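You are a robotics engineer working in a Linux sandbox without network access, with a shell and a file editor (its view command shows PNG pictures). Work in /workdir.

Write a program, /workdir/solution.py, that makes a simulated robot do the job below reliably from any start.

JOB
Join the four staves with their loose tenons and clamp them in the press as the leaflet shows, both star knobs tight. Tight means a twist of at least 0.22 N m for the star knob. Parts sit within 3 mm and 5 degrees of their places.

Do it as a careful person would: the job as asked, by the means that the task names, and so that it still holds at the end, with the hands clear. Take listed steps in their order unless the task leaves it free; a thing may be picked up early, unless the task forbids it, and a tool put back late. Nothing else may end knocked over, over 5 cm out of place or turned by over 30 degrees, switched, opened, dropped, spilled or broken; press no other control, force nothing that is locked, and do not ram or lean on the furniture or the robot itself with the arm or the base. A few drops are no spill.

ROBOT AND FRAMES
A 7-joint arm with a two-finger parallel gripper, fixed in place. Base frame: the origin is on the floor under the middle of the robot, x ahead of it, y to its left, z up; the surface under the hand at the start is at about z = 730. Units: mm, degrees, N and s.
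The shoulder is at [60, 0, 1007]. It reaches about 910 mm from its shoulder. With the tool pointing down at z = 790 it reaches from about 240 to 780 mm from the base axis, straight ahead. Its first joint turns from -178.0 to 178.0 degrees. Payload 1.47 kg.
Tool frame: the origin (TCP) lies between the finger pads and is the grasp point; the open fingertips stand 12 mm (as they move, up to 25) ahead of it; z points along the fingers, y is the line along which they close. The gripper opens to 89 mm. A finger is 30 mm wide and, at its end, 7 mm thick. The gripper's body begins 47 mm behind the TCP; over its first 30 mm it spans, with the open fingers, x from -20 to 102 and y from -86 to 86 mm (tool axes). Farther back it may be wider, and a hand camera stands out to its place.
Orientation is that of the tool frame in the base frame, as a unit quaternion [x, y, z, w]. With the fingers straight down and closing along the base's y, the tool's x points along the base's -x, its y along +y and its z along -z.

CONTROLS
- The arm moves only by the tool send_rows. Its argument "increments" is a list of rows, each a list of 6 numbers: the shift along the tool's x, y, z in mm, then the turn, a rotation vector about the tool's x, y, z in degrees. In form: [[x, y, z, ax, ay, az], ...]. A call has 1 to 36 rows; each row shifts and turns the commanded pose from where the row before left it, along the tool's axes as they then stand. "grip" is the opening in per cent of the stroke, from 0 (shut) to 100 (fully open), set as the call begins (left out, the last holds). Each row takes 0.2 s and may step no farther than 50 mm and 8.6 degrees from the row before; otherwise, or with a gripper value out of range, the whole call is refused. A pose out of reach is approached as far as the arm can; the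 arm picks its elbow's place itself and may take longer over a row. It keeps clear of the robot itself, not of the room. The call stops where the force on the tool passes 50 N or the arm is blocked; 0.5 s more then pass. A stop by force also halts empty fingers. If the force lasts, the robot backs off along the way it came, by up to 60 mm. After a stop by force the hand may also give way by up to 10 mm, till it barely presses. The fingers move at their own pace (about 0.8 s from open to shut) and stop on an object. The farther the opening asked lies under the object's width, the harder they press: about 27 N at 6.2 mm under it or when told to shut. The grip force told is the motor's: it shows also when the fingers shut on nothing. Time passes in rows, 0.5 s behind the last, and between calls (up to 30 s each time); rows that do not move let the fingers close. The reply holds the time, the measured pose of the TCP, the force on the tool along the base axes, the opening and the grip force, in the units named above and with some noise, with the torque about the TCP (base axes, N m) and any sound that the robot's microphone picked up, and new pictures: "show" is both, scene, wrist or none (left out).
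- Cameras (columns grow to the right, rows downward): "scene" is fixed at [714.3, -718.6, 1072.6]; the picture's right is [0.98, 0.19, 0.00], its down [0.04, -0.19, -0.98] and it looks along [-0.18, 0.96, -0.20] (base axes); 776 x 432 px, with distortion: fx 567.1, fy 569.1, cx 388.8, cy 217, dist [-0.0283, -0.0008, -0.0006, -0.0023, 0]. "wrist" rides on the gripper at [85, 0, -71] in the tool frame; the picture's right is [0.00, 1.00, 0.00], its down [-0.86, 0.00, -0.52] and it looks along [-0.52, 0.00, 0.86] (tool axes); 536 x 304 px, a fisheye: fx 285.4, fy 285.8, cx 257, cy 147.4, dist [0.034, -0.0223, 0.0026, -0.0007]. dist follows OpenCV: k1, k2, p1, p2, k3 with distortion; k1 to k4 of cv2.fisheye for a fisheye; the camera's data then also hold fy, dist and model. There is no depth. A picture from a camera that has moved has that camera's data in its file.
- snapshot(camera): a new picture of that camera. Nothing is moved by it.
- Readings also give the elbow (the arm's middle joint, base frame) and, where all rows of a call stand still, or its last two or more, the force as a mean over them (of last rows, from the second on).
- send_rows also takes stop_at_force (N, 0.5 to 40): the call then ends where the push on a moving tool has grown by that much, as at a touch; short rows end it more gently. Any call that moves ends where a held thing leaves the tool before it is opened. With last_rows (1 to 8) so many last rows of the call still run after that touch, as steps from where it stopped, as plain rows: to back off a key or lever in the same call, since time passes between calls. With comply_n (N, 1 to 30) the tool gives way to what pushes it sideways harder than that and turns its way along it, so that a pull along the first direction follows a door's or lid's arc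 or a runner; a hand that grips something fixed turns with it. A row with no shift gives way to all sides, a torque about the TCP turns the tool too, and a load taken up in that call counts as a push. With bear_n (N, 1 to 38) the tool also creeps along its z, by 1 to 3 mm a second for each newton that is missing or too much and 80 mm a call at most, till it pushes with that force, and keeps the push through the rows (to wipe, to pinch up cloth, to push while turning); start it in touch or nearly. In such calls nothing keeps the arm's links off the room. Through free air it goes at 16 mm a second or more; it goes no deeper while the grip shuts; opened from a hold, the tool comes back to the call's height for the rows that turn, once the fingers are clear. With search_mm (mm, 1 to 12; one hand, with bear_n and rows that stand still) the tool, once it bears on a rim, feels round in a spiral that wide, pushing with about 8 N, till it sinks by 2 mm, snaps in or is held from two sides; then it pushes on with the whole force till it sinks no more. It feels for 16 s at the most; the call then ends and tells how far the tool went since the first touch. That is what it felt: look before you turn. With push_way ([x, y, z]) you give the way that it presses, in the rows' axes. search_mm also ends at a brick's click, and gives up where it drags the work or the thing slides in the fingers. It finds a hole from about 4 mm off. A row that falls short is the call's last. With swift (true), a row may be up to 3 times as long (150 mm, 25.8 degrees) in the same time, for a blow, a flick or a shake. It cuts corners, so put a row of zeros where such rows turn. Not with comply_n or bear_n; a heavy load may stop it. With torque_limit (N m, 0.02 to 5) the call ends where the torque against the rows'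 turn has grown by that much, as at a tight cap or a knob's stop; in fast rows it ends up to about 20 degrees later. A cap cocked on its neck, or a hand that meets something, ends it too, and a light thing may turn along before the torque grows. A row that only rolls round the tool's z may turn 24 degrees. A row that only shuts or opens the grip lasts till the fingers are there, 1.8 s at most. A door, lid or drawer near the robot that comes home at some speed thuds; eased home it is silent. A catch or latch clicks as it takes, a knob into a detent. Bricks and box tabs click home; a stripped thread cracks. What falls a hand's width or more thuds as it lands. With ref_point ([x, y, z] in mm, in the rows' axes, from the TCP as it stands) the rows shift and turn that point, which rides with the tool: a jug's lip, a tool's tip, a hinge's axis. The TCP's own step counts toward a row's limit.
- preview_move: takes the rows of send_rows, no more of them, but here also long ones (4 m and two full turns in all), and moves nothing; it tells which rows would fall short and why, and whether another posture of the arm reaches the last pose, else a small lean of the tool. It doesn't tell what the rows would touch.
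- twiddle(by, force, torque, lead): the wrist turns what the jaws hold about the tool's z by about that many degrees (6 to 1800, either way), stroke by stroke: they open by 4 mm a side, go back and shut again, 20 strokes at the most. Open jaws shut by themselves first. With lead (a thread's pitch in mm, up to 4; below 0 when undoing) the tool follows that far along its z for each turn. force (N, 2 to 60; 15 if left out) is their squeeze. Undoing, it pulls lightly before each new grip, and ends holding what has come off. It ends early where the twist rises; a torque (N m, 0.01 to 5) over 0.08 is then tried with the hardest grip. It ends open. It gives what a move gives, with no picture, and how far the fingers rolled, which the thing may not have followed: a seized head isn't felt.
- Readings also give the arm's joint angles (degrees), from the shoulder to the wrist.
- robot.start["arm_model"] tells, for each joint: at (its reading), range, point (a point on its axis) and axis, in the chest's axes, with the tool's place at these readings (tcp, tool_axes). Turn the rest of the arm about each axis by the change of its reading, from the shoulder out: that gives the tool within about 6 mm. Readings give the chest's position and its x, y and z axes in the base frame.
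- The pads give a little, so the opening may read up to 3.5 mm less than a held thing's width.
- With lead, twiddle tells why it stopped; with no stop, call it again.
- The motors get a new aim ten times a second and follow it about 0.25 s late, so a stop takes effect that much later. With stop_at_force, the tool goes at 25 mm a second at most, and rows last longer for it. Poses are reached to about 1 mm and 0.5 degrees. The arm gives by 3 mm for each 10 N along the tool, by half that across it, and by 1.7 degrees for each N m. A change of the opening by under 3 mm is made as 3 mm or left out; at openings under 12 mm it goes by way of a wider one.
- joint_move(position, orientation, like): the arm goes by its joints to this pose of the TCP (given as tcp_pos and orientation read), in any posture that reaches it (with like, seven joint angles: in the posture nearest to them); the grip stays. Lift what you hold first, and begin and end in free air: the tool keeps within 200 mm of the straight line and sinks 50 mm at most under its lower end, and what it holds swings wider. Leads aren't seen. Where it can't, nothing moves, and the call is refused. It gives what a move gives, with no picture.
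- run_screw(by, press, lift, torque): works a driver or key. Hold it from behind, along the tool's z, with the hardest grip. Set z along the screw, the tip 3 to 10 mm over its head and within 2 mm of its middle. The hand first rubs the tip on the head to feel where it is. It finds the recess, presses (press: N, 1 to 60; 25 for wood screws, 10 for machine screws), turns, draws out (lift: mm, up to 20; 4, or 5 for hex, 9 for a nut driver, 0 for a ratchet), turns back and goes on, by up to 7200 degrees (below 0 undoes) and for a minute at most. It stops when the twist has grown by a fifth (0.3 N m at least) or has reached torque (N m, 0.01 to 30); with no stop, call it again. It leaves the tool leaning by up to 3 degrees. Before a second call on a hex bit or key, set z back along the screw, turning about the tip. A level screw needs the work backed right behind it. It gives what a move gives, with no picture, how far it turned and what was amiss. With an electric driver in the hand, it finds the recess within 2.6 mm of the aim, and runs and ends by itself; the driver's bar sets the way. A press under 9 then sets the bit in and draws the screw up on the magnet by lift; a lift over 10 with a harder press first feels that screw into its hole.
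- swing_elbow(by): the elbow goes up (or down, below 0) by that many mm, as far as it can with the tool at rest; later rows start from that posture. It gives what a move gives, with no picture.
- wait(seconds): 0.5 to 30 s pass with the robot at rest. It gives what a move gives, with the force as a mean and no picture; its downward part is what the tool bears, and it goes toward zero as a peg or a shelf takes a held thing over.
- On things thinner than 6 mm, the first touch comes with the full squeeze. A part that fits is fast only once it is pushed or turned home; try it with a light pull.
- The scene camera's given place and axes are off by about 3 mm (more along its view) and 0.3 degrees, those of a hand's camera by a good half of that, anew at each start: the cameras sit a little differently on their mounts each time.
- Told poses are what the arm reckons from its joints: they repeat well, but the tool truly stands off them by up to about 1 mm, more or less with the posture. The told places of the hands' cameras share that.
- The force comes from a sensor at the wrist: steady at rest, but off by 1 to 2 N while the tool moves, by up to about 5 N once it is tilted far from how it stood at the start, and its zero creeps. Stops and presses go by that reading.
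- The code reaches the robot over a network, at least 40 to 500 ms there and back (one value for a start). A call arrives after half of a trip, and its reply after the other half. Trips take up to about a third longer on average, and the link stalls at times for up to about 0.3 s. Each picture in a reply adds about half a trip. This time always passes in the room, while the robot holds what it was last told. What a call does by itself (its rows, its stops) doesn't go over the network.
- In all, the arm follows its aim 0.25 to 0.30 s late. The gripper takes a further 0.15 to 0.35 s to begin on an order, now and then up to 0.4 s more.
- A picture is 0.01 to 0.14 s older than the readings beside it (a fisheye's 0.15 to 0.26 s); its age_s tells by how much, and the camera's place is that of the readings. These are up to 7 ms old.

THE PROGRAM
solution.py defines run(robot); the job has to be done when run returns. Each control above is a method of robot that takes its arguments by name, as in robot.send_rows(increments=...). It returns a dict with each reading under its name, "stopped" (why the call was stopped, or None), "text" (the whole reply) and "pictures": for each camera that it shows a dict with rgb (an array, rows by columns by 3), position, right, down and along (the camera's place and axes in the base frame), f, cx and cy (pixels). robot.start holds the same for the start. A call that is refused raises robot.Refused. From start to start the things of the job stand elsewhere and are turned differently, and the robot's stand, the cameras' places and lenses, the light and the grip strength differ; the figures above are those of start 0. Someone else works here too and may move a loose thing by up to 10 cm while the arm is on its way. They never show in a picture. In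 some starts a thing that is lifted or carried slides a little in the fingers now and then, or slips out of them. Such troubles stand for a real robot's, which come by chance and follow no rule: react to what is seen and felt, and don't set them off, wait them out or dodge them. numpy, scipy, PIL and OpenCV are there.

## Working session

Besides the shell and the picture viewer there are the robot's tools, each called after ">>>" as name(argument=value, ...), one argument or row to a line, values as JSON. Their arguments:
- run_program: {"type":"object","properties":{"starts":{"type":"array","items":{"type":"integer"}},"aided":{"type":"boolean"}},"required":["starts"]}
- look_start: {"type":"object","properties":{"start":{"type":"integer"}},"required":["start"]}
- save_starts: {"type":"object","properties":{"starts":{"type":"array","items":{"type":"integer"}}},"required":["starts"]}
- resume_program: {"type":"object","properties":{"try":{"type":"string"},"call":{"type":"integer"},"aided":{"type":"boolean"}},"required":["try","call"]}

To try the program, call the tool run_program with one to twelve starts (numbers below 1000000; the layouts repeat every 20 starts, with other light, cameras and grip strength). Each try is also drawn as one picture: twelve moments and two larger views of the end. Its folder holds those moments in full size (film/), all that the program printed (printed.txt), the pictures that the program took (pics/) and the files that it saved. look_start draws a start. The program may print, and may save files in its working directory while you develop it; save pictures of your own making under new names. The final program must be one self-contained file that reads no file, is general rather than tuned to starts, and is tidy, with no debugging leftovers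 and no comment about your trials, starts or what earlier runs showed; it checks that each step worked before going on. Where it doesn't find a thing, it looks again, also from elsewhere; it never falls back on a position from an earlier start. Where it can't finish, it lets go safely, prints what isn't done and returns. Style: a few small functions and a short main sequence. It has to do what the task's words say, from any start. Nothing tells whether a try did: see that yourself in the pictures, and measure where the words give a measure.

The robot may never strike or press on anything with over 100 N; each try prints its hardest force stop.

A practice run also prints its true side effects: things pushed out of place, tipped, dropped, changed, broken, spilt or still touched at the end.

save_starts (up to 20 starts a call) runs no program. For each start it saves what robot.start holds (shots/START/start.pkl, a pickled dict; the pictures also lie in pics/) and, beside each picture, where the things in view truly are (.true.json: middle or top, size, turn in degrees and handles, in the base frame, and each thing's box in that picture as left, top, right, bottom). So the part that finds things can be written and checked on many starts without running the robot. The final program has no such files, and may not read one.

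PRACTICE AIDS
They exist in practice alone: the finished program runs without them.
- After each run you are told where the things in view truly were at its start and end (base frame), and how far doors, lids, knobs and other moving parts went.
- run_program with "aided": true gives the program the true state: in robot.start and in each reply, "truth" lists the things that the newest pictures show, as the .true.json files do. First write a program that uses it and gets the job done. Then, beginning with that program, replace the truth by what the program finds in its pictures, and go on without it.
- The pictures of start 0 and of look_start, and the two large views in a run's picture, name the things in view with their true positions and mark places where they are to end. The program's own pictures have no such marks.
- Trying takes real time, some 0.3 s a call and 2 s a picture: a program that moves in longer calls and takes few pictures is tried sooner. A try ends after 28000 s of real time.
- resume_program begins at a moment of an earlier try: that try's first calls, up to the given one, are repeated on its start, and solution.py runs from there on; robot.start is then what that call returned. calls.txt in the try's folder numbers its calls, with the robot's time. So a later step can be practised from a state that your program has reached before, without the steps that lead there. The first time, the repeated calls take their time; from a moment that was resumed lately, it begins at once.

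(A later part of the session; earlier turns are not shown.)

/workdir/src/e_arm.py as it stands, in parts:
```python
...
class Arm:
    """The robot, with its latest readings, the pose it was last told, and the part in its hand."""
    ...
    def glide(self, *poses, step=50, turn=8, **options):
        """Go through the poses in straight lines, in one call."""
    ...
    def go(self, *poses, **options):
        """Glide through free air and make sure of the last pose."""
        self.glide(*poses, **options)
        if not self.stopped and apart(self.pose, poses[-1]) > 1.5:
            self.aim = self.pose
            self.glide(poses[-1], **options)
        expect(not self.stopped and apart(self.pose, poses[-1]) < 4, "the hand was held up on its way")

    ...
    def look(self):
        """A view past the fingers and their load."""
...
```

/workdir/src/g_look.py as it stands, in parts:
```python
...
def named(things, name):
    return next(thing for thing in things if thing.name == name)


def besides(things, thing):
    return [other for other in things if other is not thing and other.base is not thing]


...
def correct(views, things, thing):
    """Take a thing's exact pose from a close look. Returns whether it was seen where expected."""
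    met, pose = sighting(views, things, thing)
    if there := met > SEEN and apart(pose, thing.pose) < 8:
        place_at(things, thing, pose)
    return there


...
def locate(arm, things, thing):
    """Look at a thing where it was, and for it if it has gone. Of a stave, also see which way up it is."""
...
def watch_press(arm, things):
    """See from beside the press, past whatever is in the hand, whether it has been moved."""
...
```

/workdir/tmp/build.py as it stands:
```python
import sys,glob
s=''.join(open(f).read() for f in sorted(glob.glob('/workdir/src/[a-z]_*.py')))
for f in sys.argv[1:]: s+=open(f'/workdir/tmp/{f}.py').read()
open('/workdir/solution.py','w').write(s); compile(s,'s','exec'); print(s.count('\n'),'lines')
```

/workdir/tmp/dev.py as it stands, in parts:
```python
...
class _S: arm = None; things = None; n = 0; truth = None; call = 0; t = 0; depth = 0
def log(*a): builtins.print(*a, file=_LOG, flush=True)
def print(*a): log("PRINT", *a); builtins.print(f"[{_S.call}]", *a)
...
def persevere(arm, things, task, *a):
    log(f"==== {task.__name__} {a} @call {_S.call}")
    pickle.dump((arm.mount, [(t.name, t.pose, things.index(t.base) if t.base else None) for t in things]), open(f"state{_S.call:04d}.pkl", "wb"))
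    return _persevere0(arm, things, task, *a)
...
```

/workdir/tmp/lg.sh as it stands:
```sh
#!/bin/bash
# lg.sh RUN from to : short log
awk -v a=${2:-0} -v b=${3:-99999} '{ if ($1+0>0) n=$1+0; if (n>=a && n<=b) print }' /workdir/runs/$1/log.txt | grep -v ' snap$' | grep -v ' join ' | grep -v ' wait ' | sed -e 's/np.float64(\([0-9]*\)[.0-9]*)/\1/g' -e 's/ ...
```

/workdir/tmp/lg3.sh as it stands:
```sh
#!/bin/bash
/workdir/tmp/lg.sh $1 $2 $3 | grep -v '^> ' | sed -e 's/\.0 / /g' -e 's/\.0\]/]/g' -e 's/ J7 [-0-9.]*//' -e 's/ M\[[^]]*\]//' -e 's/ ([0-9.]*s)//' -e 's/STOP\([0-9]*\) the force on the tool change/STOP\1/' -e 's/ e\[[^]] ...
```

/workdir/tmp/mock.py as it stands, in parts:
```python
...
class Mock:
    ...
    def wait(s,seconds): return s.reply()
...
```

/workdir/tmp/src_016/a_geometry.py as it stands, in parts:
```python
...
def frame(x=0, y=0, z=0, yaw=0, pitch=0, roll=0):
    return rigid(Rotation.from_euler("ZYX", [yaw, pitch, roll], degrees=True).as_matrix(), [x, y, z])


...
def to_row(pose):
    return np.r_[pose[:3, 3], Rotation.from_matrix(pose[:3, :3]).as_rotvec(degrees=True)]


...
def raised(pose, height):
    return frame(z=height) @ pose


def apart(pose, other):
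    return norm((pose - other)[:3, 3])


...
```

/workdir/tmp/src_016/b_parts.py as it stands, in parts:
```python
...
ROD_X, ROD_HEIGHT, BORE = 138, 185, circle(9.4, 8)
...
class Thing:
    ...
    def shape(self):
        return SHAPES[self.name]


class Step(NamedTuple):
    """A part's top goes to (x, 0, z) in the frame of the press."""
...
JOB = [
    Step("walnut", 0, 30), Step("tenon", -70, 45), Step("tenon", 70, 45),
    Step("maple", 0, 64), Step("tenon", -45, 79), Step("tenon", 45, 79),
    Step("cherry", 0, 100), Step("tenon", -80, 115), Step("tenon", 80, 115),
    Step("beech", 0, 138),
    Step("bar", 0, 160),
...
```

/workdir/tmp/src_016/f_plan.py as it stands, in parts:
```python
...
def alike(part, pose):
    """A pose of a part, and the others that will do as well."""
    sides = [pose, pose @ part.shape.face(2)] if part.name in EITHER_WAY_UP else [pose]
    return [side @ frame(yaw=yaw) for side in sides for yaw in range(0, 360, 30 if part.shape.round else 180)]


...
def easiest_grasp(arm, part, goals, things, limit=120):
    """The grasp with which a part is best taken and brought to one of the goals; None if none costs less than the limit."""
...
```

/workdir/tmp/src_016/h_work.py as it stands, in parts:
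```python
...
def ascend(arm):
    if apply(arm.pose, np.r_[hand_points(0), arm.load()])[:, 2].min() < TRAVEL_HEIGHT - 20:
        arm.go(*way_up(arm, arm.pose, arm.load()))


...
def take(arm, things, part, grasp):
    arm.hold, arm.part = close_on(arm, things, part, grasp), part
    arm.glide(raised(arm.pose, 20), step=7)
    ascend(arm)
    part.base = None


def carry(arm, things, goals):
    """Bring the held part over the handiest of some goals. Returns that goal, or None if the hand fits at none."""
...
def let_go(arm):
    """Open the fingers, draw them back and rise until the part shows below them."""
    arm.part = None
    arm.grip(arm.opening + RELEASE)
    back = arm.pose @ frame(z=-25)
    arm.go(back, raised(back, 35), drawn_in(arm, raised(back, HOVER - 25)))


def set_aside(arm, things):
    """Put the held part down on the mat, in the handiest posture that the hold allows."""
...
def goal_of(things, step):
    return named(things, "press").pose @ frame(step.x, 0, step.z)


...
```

```bash
cd /workdir; for s in 17 12 9; do echo == $s; grep -E 'TRIAL|EXP|calibrate' runs/017_start$s/log.txt | sed -e 's/TRIAL //' -e 's/  */ /g' -e 's/f2.5 s1.5 //' -e 's/stopped in row/ST/' -e 's/: the force.*//' -e 's/\[ /[/g' | cut -c1-150; done
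```

```text
== 17
calibrate: [-0.67, 1.58, -1.47, -0.21, 0.22, 0.12] [434.5 349.6 782.9] y-44.9 t0.0 T[435.0, 350.0, 854.0] y-45.0 t0 d(local)[0. 0.7 92.1] (0.3s)
EXP starts at call 156
0 0 0 before [-0.1 -0.1 0.3] after [-0.3 0.1 0.3] h 8.8 F[-0.2 -0.2 1. ] M[-0.03, 0.03, -0.01] 
0 1 0 before [0.3 0.9 -0.3] after [0.5 1. -0.3] h 8.9 F[-0.2 -0.4 1. ] M[-0.05, 0.01, -0.01] 
0 -1 0 before [-0.2 -0.6 0.3] after [-0.1 -0.8 0.3] h 13.8 F[0.1 -0.1 -0.6] M[0.01, 0.22, -0.03] ST 9
0 1.5 0 before [-0. 1.1 -0.4] after [0.2 1.9 -0.4] h 13.1 F[0.2 -0.2 -0.1] M[-0.01, -0.04, -0.01] ST 8
0 -1.5 0 before [-0.7 -2.3 0.1] after [0.2 -1.1 -0. ] h 14.4 F[-0.6 0.1 -0.9] M[-0.03, -0.13, -0.03] ST 8
0 2 0 before [-0. 1. -0.] after [-0.2 1.3 -0. ] h 8.9 F[0.2 0.4 1. ] M[0.06, -0.03, -0.01] 
0 -2 0 before [0.5 -3. -0. ] after [-0.2 -1.9 -0. ] h 14.3 F[-0.4 -0.1 -0.3] M[-0.04, 0.05, -0.01] ST 8
0 2.5 0 before [0.5 1.8 -0. ] after [0.4 2. -0. ] h 8.9 F[-0. -0.1 0.7] M[0.04, 0.0, 0.0] 
0 -2.5 0 before [-0.2 -2. -0. ] after [-0.3 -1.6 -0. ] h 14.2 F[-0.1 0.1 -0.3] M[0.04, 0.0, -0.01] ST 9
0 3 0 before [-0.4 1.8 -0. ] after [0.2 2.6 -0. ] h 14.3 F[-0.2 -0.1 -0.1] M[0.02, 0.01, -0.02] ST 8
0 -3 0 before [0.3 -3.7 -0. ] after [0.2 -3. -0. ] h 14.2 F[-0.1 -0.1 -0. ] M[0.0, 0.0, -0.01] ST 8
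0 4 0 before [-0.1 3.6 -0. ] after [-0.1 3.9 -0. ] h 14.4 F[0.1 0.4 -0.1] M[0.09, -0.04, -0.02] ST 7
1 0 0 before [1.3 -0.3 -0. ] after [1.2 -0.2 0.1] h 9.9 F[-0.6 0.4 1.1] M[0.06, -0.05, -0.01] 
-1 0 0 before [-0.6 0. -0. ] after [-0.6 0.1 -0. ] h 9.1 F[-0.3 0.4 1.3] M[0.06, 0.05, -0.01] 
2 0 0 before [2. 0.2 -0. ] after [1.7 0.4 0.1] h 14.3 F[-0. 0.4 -0.5] M[0.08, -0.02, -0.01] ST 8
-2 0 0 before [-1.9 -0.1 -0.5] after [-1.7 0.5 -0.5] h 13.5 F[-0. 0.3 -0.3] M[0.03, 0.09, -0.01] ST 9
3 0 0 before [3.2 -1. -0. ] after [2.5 -0.5 -0. ] h 14.3 F[-0.1 -0.1 -0.3] M[-0.01, 0.08, -0.01] ST 8
-3 0 0 before [-2.6 -0.6 -0. ] after [-2.7 -0. -0. ] h 14.2 F[0.1 0.1 -0.3] M[0.04, 0.01, -0.01] ST 8
4 0 0 before [3.9 -0.5 -0. ] after [3.9 -0.1 -0. ] h 14.2 F[0.1 0.3 -0.2] M[0.06, 0.0, -0.01] ST 8
-4 0 0 before [-3.8 -0.1 -0. ] after [-3.6 0.1 -0. ] h 14.0 F[0.3 0.1 -0.1] M[0.06, -0.01, -0.01] ST 8
1.5 1.5 0 before [1.4 0.9 -0. ] after [1. 1.4 0.1] h 13.5 F[-0.1 -0.2 1. ] M[-0.02, 0.02, -0.01] ST 9
-1.5 -1.5 0 before [-1.3 -2.1 0.1] after [-1.2 -1.2 0.1] h 14.3 F[-0.1 0.3 -0.5] M[0.03, -0.1, 0.0] ST 8
2 -2 0 before [2.1 -2.5 0.1] after [2. -2.5 0.1] h 14.4 F[-0.2 0.2 -0.6] M[0.04, -0.08, -0.01] ST 8
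0 0 0.7 before [0.1 0.4 0.6] after [-0.1 0.4 0.6] h 8.8 F[0.1 0.5 1. ] M[0.1, -0.0, -0.01] 
0 0 -0.7 before [-0.4 -0.6 -0.4] after [0.4 0. -0.4] h 8.9 F[0.2 0.5 0.9] M[0.06, -0.03, 0.0] 
0 0 1.2 before [-0.1 -0.6 1. ] after [0.1 -0.3 1. ] h 13.8 F[0.1 0.1 -0.1] M[0.03, -0.14, -0.02] ST 7
0 0 -1.2 before [-0. -0.3 -1.2] after [0.1 -0.1 -1.2] h 14.1 F[-0.1 0.5 0.1] M[0.07, 0.06, -0.02] ST 8
0 0 1.7 before [-0.5 0.1 1.9] after [-0.3 0.7 1.9] h 14.3 F[0.4 0.3 0.2] M[0.07, -0.06, -0.02] ST 7
0 0 -1.7 before [0.1 -0.4 -1.8] after [-0.2 0. -1.8] h 14.4 F[0.4 -0.2 -0.3] M[0.01, -0.04, -0.02] ST 7
0 2 1.43 before [-0.1 1.5 1.3] after [0.3 2.1 1.3] h 13.5 F[0.4 -0.1 -0.3] M[0.01, -0.01, -0.02] ST 8
0 -2 1.43 before [-0.2 -3.2 1.2] after [-0.2 -2.5 1.2] h 14.3 F[0.1 0.4 -0.4] M[0.06, -0.01, -0.01] ST 8
0 2 -1.43 before [-0. 1.7 -1. ] after [-0. 2. -1.] h 14.3 F[0.4 0.4 0.4] M[0.09, -0.07, -0.01] ST 8
0 -2 -1.43 before [0.1 -2.3 -1.5] after [-0.4 -1.6 -1.5] h 13.7 F[-0.6 0.3 -0.4] M[0.03, 0.11, -0.02] ST 8
0 0 0 before [0.6 -0.5 -0.2] after [0.4 -0.1 -0.2] h 8.7 F[-0. 0.6 1.1] M[0.08, 0.01, -0.01] 
== 12
calibrate: [-1.9, -1.06, -2.06, 0.03, 0.16, 0.14] [505.8 -109.9 781.7] y-89.9 t0.0 T[505.0, -110.0, 854.0] y-90.0 t0 d(local)[0.1 -0.8 93.3] (0.2s)
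EXP starts at call 174
0 0 0 before [0.1 0.2 -0.2] after [0.3 0.4 -0.2] h 9.2 F[0.4 -0.1 1.6] M[-0.02, -0.06, 0.0] 
0 1 0 before [-0.6 1. 0.3] after [-0. 1. 0.3] h 9.8 F[0.3 0.2 1.2] M[0.07, -0.03, -0.01] 
0 -1 0 before [-0.1 -1.2 -0.1] after [-0.2 -1. -0.1] h 9.6 F[-0.2 0.2 1.5] M[0.03, 0.03, -0.01] 
0 1.5 0 before [-0.2 1.1 -0.1] after [-0.3 1.9 -0. ] h 14.4 F[0.5 -0.2 0.3] M[-0.01, -0.12, -0.0] ST 7
0 -1.5 0 before [0.8 -2.1 -0. ] after [0.1 -2.1 -0. ] h 13.9 F[0.1 0.2 0.6] M[0.01, -0.03, 0.0] ST 7
0 2 0 before [-0.1 1.9 -0. ] after [-0. 2.5 -0. ] h 14.4 F[0.3 -0. 0. ] M[0.03, -0.09, 0.01] ST 8
0 -2 0 before [0.7 -2.7 -0. ] after [-0. -2. -0.] h 14.3 F[0.6 0.3 0.1] M[0.04, -0.14, -0.01] ST 8
0 2.5 0 before [0.3 2.3 -0. ] after [-0. 2.7 -0. ] h 14.6 F[0.1 -0.4 0.3] M[-0.04, -0.05, 0.01] ST 7
0 -2.5 0 before [0.3 -3.6 -0. ] after [-0.1 -2.5 -0. ] h 14.5 F[0.4 0.3 0.2] M[0.03, -0.13, -0.0] ST 7
0 3 0 before [0.9 2. -0. ] after [0.4 3. -0. ] h 14.2 F[0.3 0.6 -0.1] M[0.1, -0.1, -0.01] ST 8
0 -3 0 before [0.4 -3.9 -0. ] after [0.3 -3.3 -0. ] h 14.4 F[1. 0.6 0.2] M[0.08, -0.12, -0.0] ST 8
0 4 0 before [-0.2 3.2 -0. ] after [-0.3 4.1 -0. ] h 14.6 F[0.2 -0. -0.2] M[0.0, 0.07, -0.0] ST 8
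1 0 0 before [0.8 0.2 0.1] after [0.9 0.1 0.1] h 9.7 F[-0.1 -0. 1.1] M[0.0, 0.01, 0.0] 
-1 0 0 before [-0.8 0.1 0.1] after [-0.5 0.1 0.1] h 8.5 F[0.4 0.1 1.4] M[0.01, -0.05, 0.0] 
2 0 0 before [2. -0.2 -0.4] after [1.6 -0.3 -0.4] h 9.7 F[-0.1 0.3 1.4] M[0.04, 0.02, 0.0] 
-2 0 0 before [-1.6 -0.5 0.1] after [-1.7 0.5 0.1] h 14.3 F[-0.1 0.4 0.2] M[0.07, 0.1, -0.01] ST 7
3 0 0 before [2.4 -0.3 0.1] after [2.4 -0. 0.1] h 14.3 F[0.5 0.4 0.4] M[0.06, -0.01, -0.01] ST 8
-3 0 0 before [-2.4 -0.5 0.1] after [-2.5 0.5 0.1] h 14.4 F[0.2 0.2 0.1] M[0.03, -0.02, -0.01] ST 8
4 0 0 before [4. -1.2 0.1] after [3.7 -0.3 -0. ] h 14.4 F[0. -0.4 0.3] M[-0.03, 0.06, -0.02] ST 7
-4 0 0 before [-3.7 -0.2 0.1] after [-3.5 0.4 0.1] h 14.4 F[0.3 0.4 0.5] M[0.04, -0.01, -0.01] ST 7
1.5 1.5 0 before [1.6 1.6 -0. ] after [1.6 2.5 -0. ] h 14.4 F[0.3 0.1 0.4] M[0.02, -0.13, 0.0] ST 7
-1.5 -1.5 0 before [-1.2 -1.9 -0. ] after [-0.9 -1.4 -0. ] h 14.0 F[0.6 0.5 0.2] M[0.03, 0.06, -0.02] ST 7
2 -2 0 before [1.5 -2.7 -0. ] after [1.5 -2.1 -0. ] h 14.2 F[0.1 -0.1 0.2] M[-0.04, -0.08, -0.01] ST 7
0 0 0.7 before [-0. 0.2 0.5] after [-0. 0.1 0.4] h 9.9 F[0.4 -0. 1.3] M[0.02, -0.07, -0.02] 
0 0 -0.7 before [0.3 0.1 -0.4] after [0.2 0.5 -0.4] h 9.6 F[0.5 0.2 1.8] M[0.0, -0.08, -0.02] 
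0 0 1.2 before [-0.3 -0.4 1.1] after [-0.5 0.2 1.1] h 14.4 F[-0. -0.1 0.1] M[-0.03, -0.12, -0.02] ST 8
0 0 -1.2 before [0.3 -0.6 -0.9] after [0.2 -0.5 -0.8] h 8.9 F[0.5 0.4 1.6] M[0.02, -0.09, 0.0] 
0 0 1.7 before [-0.1 0.1 1.3] after [-0.1 0.1 1.3] h 14.6 F[0.2 0.1 1.6] M[-0.0, -0.03, -0.01] ST 8
0 0 -1.7 before [0.3 -0.3 -1.3] after [0.4 0.5 -1.5] h 13.8 F[0.3 0.3 0.5] M[0.06, -0.24, -0.01] ST 8
0 2 1.43 before [0.2 1.5 1.1] after [0.1 1.7 1.1] h 13.6 F[-0. 0.1 0.6] M[0.0, 0.06, -0.01] ST 7
0 -2 1.43 before [-0.5 -2.9 1.7] after [-0.4 -2.1 1.8] h 14.5 F[0.3 0.2 1.7] M[0.01, -0.08, -0.01] ST 8
0 2 -1.43 before [-0.1 1.8 -1.3] after [0.1 1.7 -1.3] h 14.5 F[0.5 0.3 0.5] M[0.02, -0.14, -0.01] ST 8
0 -2 -1.43 before [0.5 -2.4 -1.6] after [0.2 -1.5 -1.6] h 13.8 F[0.2 -0.1 0.6] M[-0.04, 0.06, -0.02] ST 7
0 0 0 before [-0.7 -0.6 -0.2] after [-0.3 -0.5 -0.2] h 9.2 F[0.1 0.3 1.2] M[0.04, -0.01, -0.02] 
== 9
calibrate: [0.32, 0.41, 1.52, 0.04, 0.05, 0.06] [505.9 349.5 782.3] y-45.2 t0.0 T[506.0, 350.0, 854.0] y-45.0 t0 d(local)[-0.3 0.4 92.7] (0.3s)
EXP starts at call 149
0 0 0 before [-0.5 -0. -0. ] after [-0.4 -0.2 -0. ] h 8.8 F[-0. -0.4 1. ] M[-0.07, -0.03, 0.0] 
0 1 0 before [-0.7 1.3 -0. ] after [-0.5 1.3 -0. ] h 9.1 F[-0.1 -0.6 1.1] M[-0.09, -0.01, 0.0] 
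0 -1 0 before [0.1 -1.6 -0. ] after [0.4 -1.5 -0. ] h 14.2 F[-0.4 -0.6 -0.2] M[-0.13, -0.04, 0.0] ST 7
0 1.5 0 before [-0. 1.2 -0. ] after [-0.3 0.9 -0.1] h 13.2 F[0.1 -0.4 1.3] M[-0.06, -0.06, 0.01] ST 8
0 -1.5 0 before [0.4 -0.9 -0. ] after [-0.2 -1.1 -0. ] h 14.2 F[-0. -0.4 -0.4] M[-0.09, 0.16, 0.02] ST 7
0 2 0 before [-0.1 2.7 -0. ] after [0.2 2. -0. ] h 14.4 F[-0.1 -0.4 0.5] M[-0.04, 0.06, -0.0] ST 8
0 -2 0 before [0.3 -1.6 -0. ] after [0.1 -1.9 -0. ] h 14.3 F[-0. -0. -0.1] M[-0.04, -0.01, 0.01] ST 8
0 2.5 0 before [-0.1 3.2 -0. ] after [0.1 2.5 -0. ] h 14.1 F[-0.1 -0.1 -0.5] M[-0.02, 0.02, 0.01] ST 7
0 -2.5 0 before [0. -2. -0.] after [-0.1 -2.8 -0. ] h 14.3 F[-0.3 0. -0.4] M[-0.01, -0.06, -0.0] ST 7
0 3 0 before [0.2 4.1 -0. ] after [0.2 3. -0. ] h 14.2 F[-0.2 -0.4 -0.4] M[-0.05, -0.02, 0.0] ST 8
0 -3 0 before [-0. -1.8 -0. ] after [0. -2.4 -0. ] h 14.4 F[-0.1 -0.1 -0.6] M[-0.04, -0.08, -0.0] ST 8
0 4 0 before [-0.5 4.4 -0.1] after [-0.2 3.4 -0. ] h 14.2 F[-0.1 -0.5 -0.3] M[-0.07, 0.03, 0.0] ST 7
1 0 0 before [0.2 -0.1 -0. ] after [0.5 -0.4 -0. ] h 9.2 F[-0.4 -0.2 0.9] M[-0.04, 0.01, -0.0] 
-1 0 0 before [-0.8 0.3 -0. ] after [-1.2 -0.1 -0. ] h 13.4 F[-0.3 -0.1 0.9] M[-0.03, 0.03, -0.0] ST 9
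2 0 0 before [2.5 0.9 -0. ] after [2.1 0.1 -0. ] h 14.2 F[-0.1 -0.4 -0. ] M[-0.06, 0.04, 0.01] ST 8
-2 0 0 before [-2.2 0.4 -0. ] after [-2.2 0. -0. ] h 14.2 F[-0.1 -0.1 0. ] M[-0.02, -0.01, 0.0] ST 7
3 0 0 before [3. -0.2 -0. ] after [3.4 0.2 -0. ] h 14.5 F[-0.1 -0.5 0. ] M[-0.07, -0.04, 0.0] ST 8
-3 0 0 before [-3.3 0.2 0.1] after [-3.1 -0.5 0.1] h 14.0 F[0.1 -0.1 -0.1] M[-0.03, -0.08, -0.0] ST 8
4 0 0 before [4.3 0.7 0.1] after [3.9 -0.2 0.1] h 14.1 F[-0.1 -0.1 -0.5] M[-0.04, -0.01, 0.0] ST 7
-4 0 0 before [-4.5 1.1 0.1] after [-3.9 0.7 0.1] h 13.9 F[0.1 -0.2 -0.6] M[-0.05, -0.04, 0.0] ST 7
1.5 1.5 0 before [1. 1.3 -0.5] after [1. 0.9 -0.5] h 14.1 F[0. -0.3 -0.2] M[-0.04, -0.13, 0.01] ST 7
-1.5 -1.5 0 before [-1.2 -0.8 0.2] after [-1.2 -1.3 0.2] h 14.1 F[-0.1 -0.2 -0.4] M[-0.04, -0.06, 0.0] ST 8
2 -2 0 before [2.2 -1.6 -0.3] after [2.1 -1.9 -0.3] h 14.1 F[0.1 -0.2 -0.2] M[-0.05, -0.06, -0.01] ST 7
0 0 0.7 before [-0.6 -0.6 0.4] after [-0.7 -0.4 0.4] h 14.0 F[-0.3 -0.1 -0.4] M[-0.04, -0.07, -0.01] ST 7
0 0 -0.7 before [0.6 0.1 -0.4] after [0.4 -0. -0.4] h 8.6 F[-0.1 -0.2 0.8] M[-0.02, -0.02, 0.0] 
0 0 1.2 before [-0.2 -0.2 1.1] after [-0.2 -0.8 1.1] h 14.3 F[-0.1 -0.2 -0.3] M[-0.04, 0.01, 0.0] ST 8
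0 0 -1.2 before [0.2 0.8 -1.1] after [-0.2 0.7 -1. ] h 13.5 F[-0.3 -0.1 0. ] M[-0.02, 0.11, 0.0] ST 8
0 0 1.7 before [-0.2 0.3 1.4] after [-0. -0.6 1.4] h 14.3 F[0.1 -0.4 -0.5] M[-0.05, -0.02, 0.0] ST 8
0 0 -1.7 before [-0. 0.6 -1.6] after [-0.1 0.6 -1.6] h 13.0 F[0.1 -0.4 0.9] M[-0.06, -0.04, -0.0] ST 8
0 2 1.43 before [0.8 2.3 1.4] after [0.4 2.5 1.4] h 13.6 F[-0.4 -0.3 -0.5] M[-0.05, 0.16, -0.0] ST 9
0 -2 1.43 before [-0.3 -1.9 1.4] after [-0.5 -2.6 1.4] h 14.2 F[-0.2 0.1 -0.6] M[-0.04, -0.05, 0.0] ST 7
0 2 -1.43 before [-0. 2.6 -1.1] after [-0.2 2.1 -1.1] h 14.3 F[-0.1 -0.3 -0.8] M[-0.03, -0.05, 0.0] ST 9
0 -2 -1.43 before [-0.2 -1.9 -1.6] after [0.3 -1.6 -1.6] h 11.8 F[-0.2 -0.2 0.7] M[-0.07, -0.0, -0.0] ST 9
0 0 0 before [0.2 -0.9 -0.1] after [-0.1 -0.6 -0.2] h 9.5 F[-0.3 -0.3 0.6] M[-0.08, 0.01, 0.0] 
```

```bash
cd /workdir
python - <<'E'
import re,glob
for f in sorted(glob.glob('/workdir/runs/01[567]_*/log.txt')):
    last={}
    for l in open(f):
        m=re.match(r'\s+(\d+) snap (\w+) T.* t(\d+) d\(local\)\[(.*)\]',l)
        if l.startswith('===='): last={}
        if m:
            d=[float(x) for x in m[4].split()]
            if max(map(abs,d))>2.8 and (m[2] not in last or abs(last[m[2]]-d[2])>2): print(f.split('/')[-2],m[1],m[2],'t',m[3],d); last[m[2]]=d[2]
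E
```

```text
015_start1 340 bar t 1 [-5.0, 0.1, 3.0]
016_start200 150 walnut t 3 [-0.8, 0.7, -4.8]
016_start201 219 tenon t 0 [-1.3, -0.3, -4.6]
016_start201 470 knob t 0 [-1.2, -0.2, 4.5]
016_start203 212 tenon t 0 [-3.6, 0.3, 1.0]
016_start203 356 bar t 0 [-3.2, -0.6, 0.5]
016_start210 331 beech t 0 [-1.0, 0.0, -7.1]
016_start214 207 maple t 24 [-3.8, -0.8, 0.1]
016_start214 514 knob t 0 [-1.4, -0.2, 6.0]
017_start12 85 cherry t 0 [0.0, -0.6, -4.4]
```

```bash
cd /workdir && tmp/lg3.sh 016_start214 165 212 | grep -vE 'send[0-9]* t' | cut -c1-160; echo; tmp/lg3.sh 016_start203 195 216 | grep -vE 'send[0-9]* t'| cut -c1-160;  echo; tmp/lg3.sh 016_start203 340 362 | grep -vE 'send[0-9]* t'| cut -c1-160; echo; tmp/lg3.sh 016_start201 455 480 | grep -vE 'send[0-9]* t'| cut -c1-160
```

```text
darkness_of_holes: -0.02
darkness_of_holes: -0.02
easiest_grasp: None
easiest_grasp: None
easiest_grasp: cost 11.2 face [0. 1. -0.] lean 45 at [6.6 0. 10.8] open 56
 169 send6 g62 t281 [308.5 285.3 858.4] F[0 0.1 1] op56.4 
refit: maple met 0.86 [292.1 292.4 748.8] y-89.8 t90 moved [-0.1 0. -0.7 -0. ] T[310 293 749] y-90 t90 d[-0.6 0.2 -0.9]
 173 send10 {stop_at_force: 8} t286 [309.6 286.5 769] F[0 0.3 0.8] op56.4 
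 174 send1 g0 t288 [309.5 286.5 769.2] F[0.1 0.4 0.8] op34.1 
 180 send18 {stop_at_force: 5} t302 [361.4 -381.2 861] F[-0.1 0 0.8] op34.1 STOP18
 181 send1 g54 t303 [361.4 -381.2 861] F[0.1 -0.4 0.1] op47.6 
refit: maple met 0.73 [333.7 -377.7 853.8] y-36.7 t90 moved [0. -2. -0.7 0. ] T[343 -392 854] y37 t90 d[0.2 1.3 -0.1]
easiest_grasp: cost 14 face [0. 0. 1.] lean 25 at [3.4 4. 6.6] open 40
 197 send6 g44 t324 [334.4 -369.7 947] F[-0.2 0.1 0.4] op39.6 
refit: maple met 0.65 [333.4 -377.9 853.9] y-25.5 t90 moved [0. -0.4 -0.1 0. ] T[343 -392 854] y37 t90 d[0.1 1.2 -0. ]
 201 send9 {stop_at_force: 8} t329 [333.9 -370 857] F[-0.1 -0.1 0.1] op39.6 
 202 send1 g0 t330 [333.9 -370 857.1] F[0.1 -0.1 0.3] op17.9 
 207 snap maple T[374 56 1086] y-90 t24 d[-3.8 -0.8 0.1]
refit: press met 0.73 [503.9 -10.6 781.9] y-90 t0 moved [0.5 -0.3 -0. 0.1] T[505 -10 854] y-90 t0 d[-0.6 1.1 93.1]
 210 send18 {stop_at_force: 8} t347 [505.1 -14.2 867.4] F[-0.5 -0.1 1] op17.9 STOP15
 211 send3 {bear_n: 12 search_mm: 4} t354 [504.7 -19.2 853] F[-0.3 0.2 0.6] op17.9 STOP3 it sank and bears again or 
 212 send1 g35 t356 [504.7 -19.2 852.9] F[-0.4 0.2 0.3] op31.6 

refit: block met 0.71 [539.9 -107. 756.8] y-90 t0 moved [-0.3 0. 0. 0.1] T[540 -105 749] y-90 t0 d[-2. 0.1 0.7]
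easiest_grasp: cost 0 face [0. 0. 1.] lean 0 at [-0. 0. 12.5] open 28
 202 send6 g31 t410 [563.8 -106.8 877.4] F[0.2 -0.3 0.4] op28.1 
refit: block met 0.65 [540. -107.6 756.8] y-90.1 t0 moved [0.5 0. 0. -0.1] T[540 -105 749] y-90 t0 d[-2.6 0. 0.7]
 206 send10 {stop_at_force: 8} t416 [564 -107.4 787.4] F[0.1 -0.4 0.2] op28.1 
 207 send1 g0 t418 [564 -107.4 787.6] F[0.1 -0.4 0.3] op5.9 
 212 snap tenon T[375 261 1041] y-90 t0 d[-3.6 0.3 1. ]
refit: press met 0.70 [504.3 186.5 781.8] y-90.1 t0 moved [1.2 0.2 0. 0.1] T[505 190 854] y-90 t0 d[-3.5 0.7 93.2]
 216 snap tenon T[504 146 907] y-90 t0 d[-3. -0.1 0.7]
refit: press met 0.74 [504.5 186.7 781.8] y-90.1 t0 moved [1. 0.4 0. 0.1] T[505 190 854] y-90 t0 d[-3.3 0.5 93.2]

refit: bar met 0.87 [349.7 188.2 761.8] y-90.1 t0 moved [0.2 -0. -0. -0.1] T[350 190 751] y-90 t0 d[-1.8 0.3 0.2]
easiest_grasp: cost 0 face [0. 0. 1.] lean 0 at [-0. 0. 7.4] open 54
 346 send6 g60 t688 [349.1 188.2 859.3] F[-0.2 -0.3 0.4] op54.4 
refit: bar met 0.90 [349.8 187.3 761.8] y-90.1 t0 moved [0.8 0. 0. -0. ] T[350 190 751] y-90 t0 d[-2.7 0.2 0.2]
 350 send10 {stop_at_force: 8} t694 [349.7 187.3 769.6] F[0 -0.3 0.3] op54.4 
 351 send1 g0 t696 [349.7 187.3 769.8] F[-2.4 -0.9 5.3] op32 
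 356 snap bar T[376 261 1036] y-90 t0 d[-3.2 -0.6 0.5]
refit: press met 0.52 [506.4 189.5 781.8] y-89.6 t0 moved [-1.4 0.5 0. 0.6] T[505 190 854] y-90 t0 d[-0.5 -1.4 93.2]
 359 send18 {stop_at_force: 8} t714 [506 188 950] F[-0.3 -0.4 0.6] op32 STOP18
 360 send1 g51 t716 [506 188 950] F[0.1 -0.4 0.4] op46.4 

find: knob met 0.70 [561.5 -371.3 763.5] y-99.9 t0 T[563 -371 752] y-100 t0 d[-0.6 1.4 0. ]
easiest_grasp: cost 0 face [0. 0. 1.] lean 0 at [-0. 0. 9.1] open 59
 460 send6 g66 t844 [562 -371 862.4] F[0.2 0.4 0.3] op59.2 
refit: knob met 0.68 [561.9 -371.9 763.5] y-100.8 t0 moved [0.5 0.5 -0. -1. ] T[563 -371 752] y-100 t0 d[-1.1 0.9 0. ]
 464 send9 {stop_at_force: 8} t850 [561.6 -371.8 772.8] F[0.2 0.6 0.3] op59.2 
 465 send1 g0 t851 [561.7 -371.8 773.1] F[0.3 0.5 0.3] op37.5 
 470 snap knob T[324 112 1041] y-90 t0 d[-1.2 -0.2 4.5]
refit: press met 0.67 [453.7 39.5 782.5] y-90.1 t0 moved [0.5 0.2 -0. 0.1] T[455 40 854] y-90 t0 d[-0.5 1.3 92.5]
 474 snap knob T[453 -96 1037] y-90 t1 d[-1. 0.2 5.2]
refit: press met 0.69 [453.9 40.1 782.5] y-90.3 t0 moved [-0. 0.5 0. -0.1] T[455 40 854] y-90 t0 d[0.1 1.1 92.5]
 476 send14 {stop_at_force: 8} t872 [454.2 -98 995] F[0.2 0 0.1] op37.5 STOP14
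 477 send1 g57 t873 [454.3 -98 995] F[0.2 0.3 0.2] op51.1 
refit: press met 0.33 [453.8 38.8 782.5] y-90.2 t0 moved [1.3 -0.2 0. 0.1] T[455 40 854] y-90 t0 d[-1.2 1.2 92.5]
refit: knob met 0.63 [453.9 -98.7 983.5] y-91 t0 moved [-0.5 0.7 -0. -0.8] T[455 -98 971] y-89 t0 d[-0.7 1.1 -1. ]
==== tighten (Step(part=knob x=-138 z=201),) @call 480
```

```bash
cd /workdir && cat > tmp/x2.py <<'E'


def trial(arm, tool, rim, dx, dy, dyaw, force=2.5, step=1.5, depth=7):
    t = tool @ frame(dx, dy, 0, dyaw)
    arm.go(raised(t, rim + 16))
    o0 = arm.robot.wait(seconds=0.5)
    arm.glide(raised(t, rim - depth), step=step, stop_at_force=force)
    stop = arm.stopped[:30]; h = (arm.pose - tool)[2, 3] - rim
    o = arm.robot.wait(seconds=0.5); R = arm.pose[:3, :3]
    log(f"TRIAL {arm.part.name} {dx} {dy} {dyaw} f{force} at {to_row(inv(tool) @ arm.pose)[[0,1,5]]} h {h:.1f} F{R.T @ np.subtract(o['ft_force'], o0['ft_force'])} M{(R.T @ np.subtract(o['moment'], o0['moment']))[1]:.2f} {stop[:7]} @{_S.call}")
    arm.aim = arm.pose
    arm.glide(raised(arm.pose, 14 - h), step=4)
def _run0(robot):
    arm, things = Arm(robot), []
    persevere(arm, things, survey)
    def get(step):
        part = min((t for t in things if t.name == step.part), key=lambda t: apart(t.pose, goal_of(things, step)))
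        def fetch(arm, things):
            locate(arm, things, part.base or part)
            take(arm, things, part, easiest_grasp(arm, part, alike(part, goal_of(things, step)), besides(things, part), 40))
        persevere(arm, things, fetch)
        watch_press(arm, things)
        goal = carry(arm, things, alike(part, goal_of(things, step)))
        if not part.shape.long:
            offset = inv(goal_of(things, step)) @ goal
            correct([arm.look()], things, named(things, "press"))
            goal = goal_of(things, step) @ offset
        return goal @ arm.hold
    def plus(*a): return [o for d in a for o in ((0, d, 0), (0, -d, 0), (d, 0, 0), (-d, 0, 0))]
    tool = get(Step("bar", 0, 160))
    for off in [(0,6,0),(0,0,0),(0,0,0,2),(0,0,0,1.5),(0,0,0,1.5),(0,0,0,1),(0,6,0,1.5),*plus(1.5,2.2,3)]: trial(arm, tool, 47, *off)
    for off in [(0,0,.6),(0,0,-.6),(0,0,.9),(0,0,-.9),(0,2.5,1),(0,-2.5,1,2),(0,2.5,-1,1.5),(0,-2.5,-1,1.5),(0,2.5,1,1)]:
        trial(arm, tool, 47, *off); arm.look(); trial(arm, tool, 47, 0, 6, 0)
    ascend(arm); set_aside(arm, things)
    tool = get(Step("knob", ROD_X, 201))
    for off in [(0,6,0),(0,0,0),*plus(1,1.7,2.4,3.2),(0,-6,0),(0,0,0)]: trial(arm, tool, 7, *off, depth=12)
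    ascend(arm); set_aside(arm, things)
    tool = get(Step("spacer", ROD_X, 170))
    for off in [(0,6,0),(0,0,0),*plus(1,1.7,2.4),(0,-6,0),(0,0,0)]: trial(arm, tool, 25, *off)
    ascend(arm); set_aside(arm, things)
    tool = get(Step("walnut", 0, 30))
    for off in [(0,6,0),(0,0,0),*plus(1,1.7,2.4),(0,0,.5),(0,0,-.5),(0,0,1),(0,0,-1),(0,1.5,.75),(0,-1.5,.75),(0,6,0),(0,0,0)]: trial(arm, tool, 12, *off)
    arm.glide(raised(tool, -5), step=1.5, stop_at_force=4); let_go(arm); ascend(arm)
    w = named(things, "walnut"); w.pose, w.base = goal_of(things, JOB[0]), named(things, "press")
    tool = get(JOB[2])
    for off in [(0,6,0),(0,0,0),*plus(1,1.7,2.4),(0,-6,0),(0,0,0)]: trial(arm, tool, 15, *off)
E
python tmp/build.py dev x2
```

```text
1228 lines
```

>>> run_program(
  starts=[17,9],
  aided=true,
)

```text
start 17: the program ran to its end; ended at 1264 s after 755 calls; force stops 0; side effects: press tenon00 is still touched; picture: runs/018_start17/film.png
truly, at the start (base frame, mm): walnut stave middle [209.0, 555.0, 761.0], turned -45.0 degrees; loose tenon middle [616.0, 185.0, 760.0], turned -45.0 degrees; loose tenon middle [651.0, 149.0, 760.0], turned -45.0 degrees; maple stave middle [103.0, 449.0, 757.0], turned -45.0 degrees; loose tenon middle [687.0, 114.0, 760.0], turned -45.0 degrees; loose tenon middle [650.0, 218.0, 760.0], turned -45.0 degrees; cherry stave middle [262.0, 608.0, 758.0], turned -45.0 degrees; loose tenon middle [685.0, 183.0, 760.0], turned -45.0 degrees; loose tenon middle [721.0, 148.0, 760.0], turned -45.0 degrees; beech stave middle [174.0, 461.0, 759.0], turned 132.0 degrees; clamp bar middle [340.0, 224.0, 751.0], turned -29.0 degrees; nylon spacer middle [601.0, 250.0, 745.0], turned 65.0 degrees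; nylon spacer middle [644.0, -16.0, 745.0], turned -42.0 degrees; star knob middle [486.0, 93.0, 752.0], turned 35.0 degrees; star knob middle [703.0, 41.0, 752.0], turned 140.0 degrees; striped board parts board middle [400.0, 315.0, 735.0], turned -45.0 degrees
truly, at the end (base frame, mm): walnut stave middle [434.0, 348.0, 791.0], turned -46.0 degrees; loose tenon middle [483.0, 297.0, 842.0], turned 134.0 degrees; loose tenon middle [651.0, 149.0, 760.0], turned -45.0 degrees; maple stave middle [103.0, 449.0, 757.0], turned -45.0 degrees; loose tenon middle [687.0, 114.0, 760.0], turned -45.0 degrees; loose tenon middle [650.0, 218.0, 760.0], turned -45.0 degrees; cherry stave middle [262.0, 608.0, 758.0], turned -45.0 degrees; loose tenon middle [685.0, 183.0, 760.0], turned -45.0 degrees; loose tenon middle [721.0, 148.0, 760.0], turned -45.0 degrees; beech stave middle [174.0, 461.0, 759.0], turned 132.0 degrees; clamp bar middle [575.0, 36.0, 751.0], turned 105.0 degrees; nylon spacer middle [274.0, 285.0, 745.0], turned 64.0 degrees; nylon spacer middle [644.0, -16.0, 745.0], turned -42.0 degrees; star knob middle [439.0, 121.0, 752.0], turned 15.0 degrees; star knob middle [703.0, 41.0, 752.0], turned 140.0 degrees; panel press middle [434.0, 348.0, 854.0], turned -46.0 degrees

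start 9: the program ran to its end; ended at 1519 s after 749 calls; force stops 0; side effects: press tenon00 is still touched; picture: runs/018_start9/film.png
truly, at the start (base frame, mm): walnut stave middle [438.0, 576.0, 761.0], turned -43.0 degrees; loose tenon middle [687.0, 185.0, 760.0], turned -45.0 degrees; loose tenon middle [722.0, 149.0, 760.0], turned -45.0 degrees; maple stave middle [173.0, 449.0, 757.0], turned -45.0 degrees; loose tenon middle [757.0, 114.0, 760.0], turned -45.0 degrees; loose tenon middle [721.0, 218.0, 760.0], turned -45.0 degrees; cherry stave middle [325.0, 561.0, 758.0], turned 164.0 degrees; loose tenon middle [756.0, 183.0, 760.0], turned -45.0 degrees; loose tenon middle [791.0, 148.0, 760.0], turned -45.0 degrees; beech stave middle [205.0, 361.0, 759.0], turned 138.0 degrees; clamp bar middle [396.0, 240.0, 751.0], turned -45.0 degrees; nylon spacer middle [653.0, 73.0, 745.0], turned -42.0 degrees; nylon spacer middle [659.0, -31.0, 745.0], turned -104.0 degrees; star knob middle [311.0, 249.0, 752.0], turned 126.0 degrees; star knob middle [750.0, 33.0, 752.0], turned 39.0 degrees
truly, at the end (base frame, mm): walnut stave middle [504.0, 348.0, 797.0], turned -46.0 degrees; loose tenon middle [556.0, 295.0, 841.0], turned 134.0 degrees; loose tenon middle [722.0, 149.0, 760.0], turned -45.0 degrees; maple stave middle [173.0, 449.0, 757.0], turned -45.0 degrees; loose tenon middle [757.0, 114.0, 760.0], turned -45.0 degrees; loose tenon middle [721.0, 218.0, 760.0], turned -45.0 degrees; cherry stave middle [325.0, 561.0, 758.0], turned 164.0 degrees; loose tenon middle [756.0, 183.0, 760.0], turned -45.0 degrees; loose tenon middle [791.0, 148.0, 760.0], turned -45.0 degrees; beech stave middle [205.0, 361.0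, 759.0], turned 138.0 degrees; clamp bar middle [509.0, 121.0, 751.0], turned 135.0 degrees; nylon spacer middle [216.0, 518.0, 745.0], turned -43.0 degrees; nylon spacer middle [659.0, -31.0, 745.0], turned -104.0 degrees; star knob middle [311.0, 249.0, 752.0], turned 126.0 degrees; star knob middle [285.0, 476.0, 752.0], turned 16.0 degrees; panel press middle [505.0, 348.0, 854.0], turned -46.0 degrees
```

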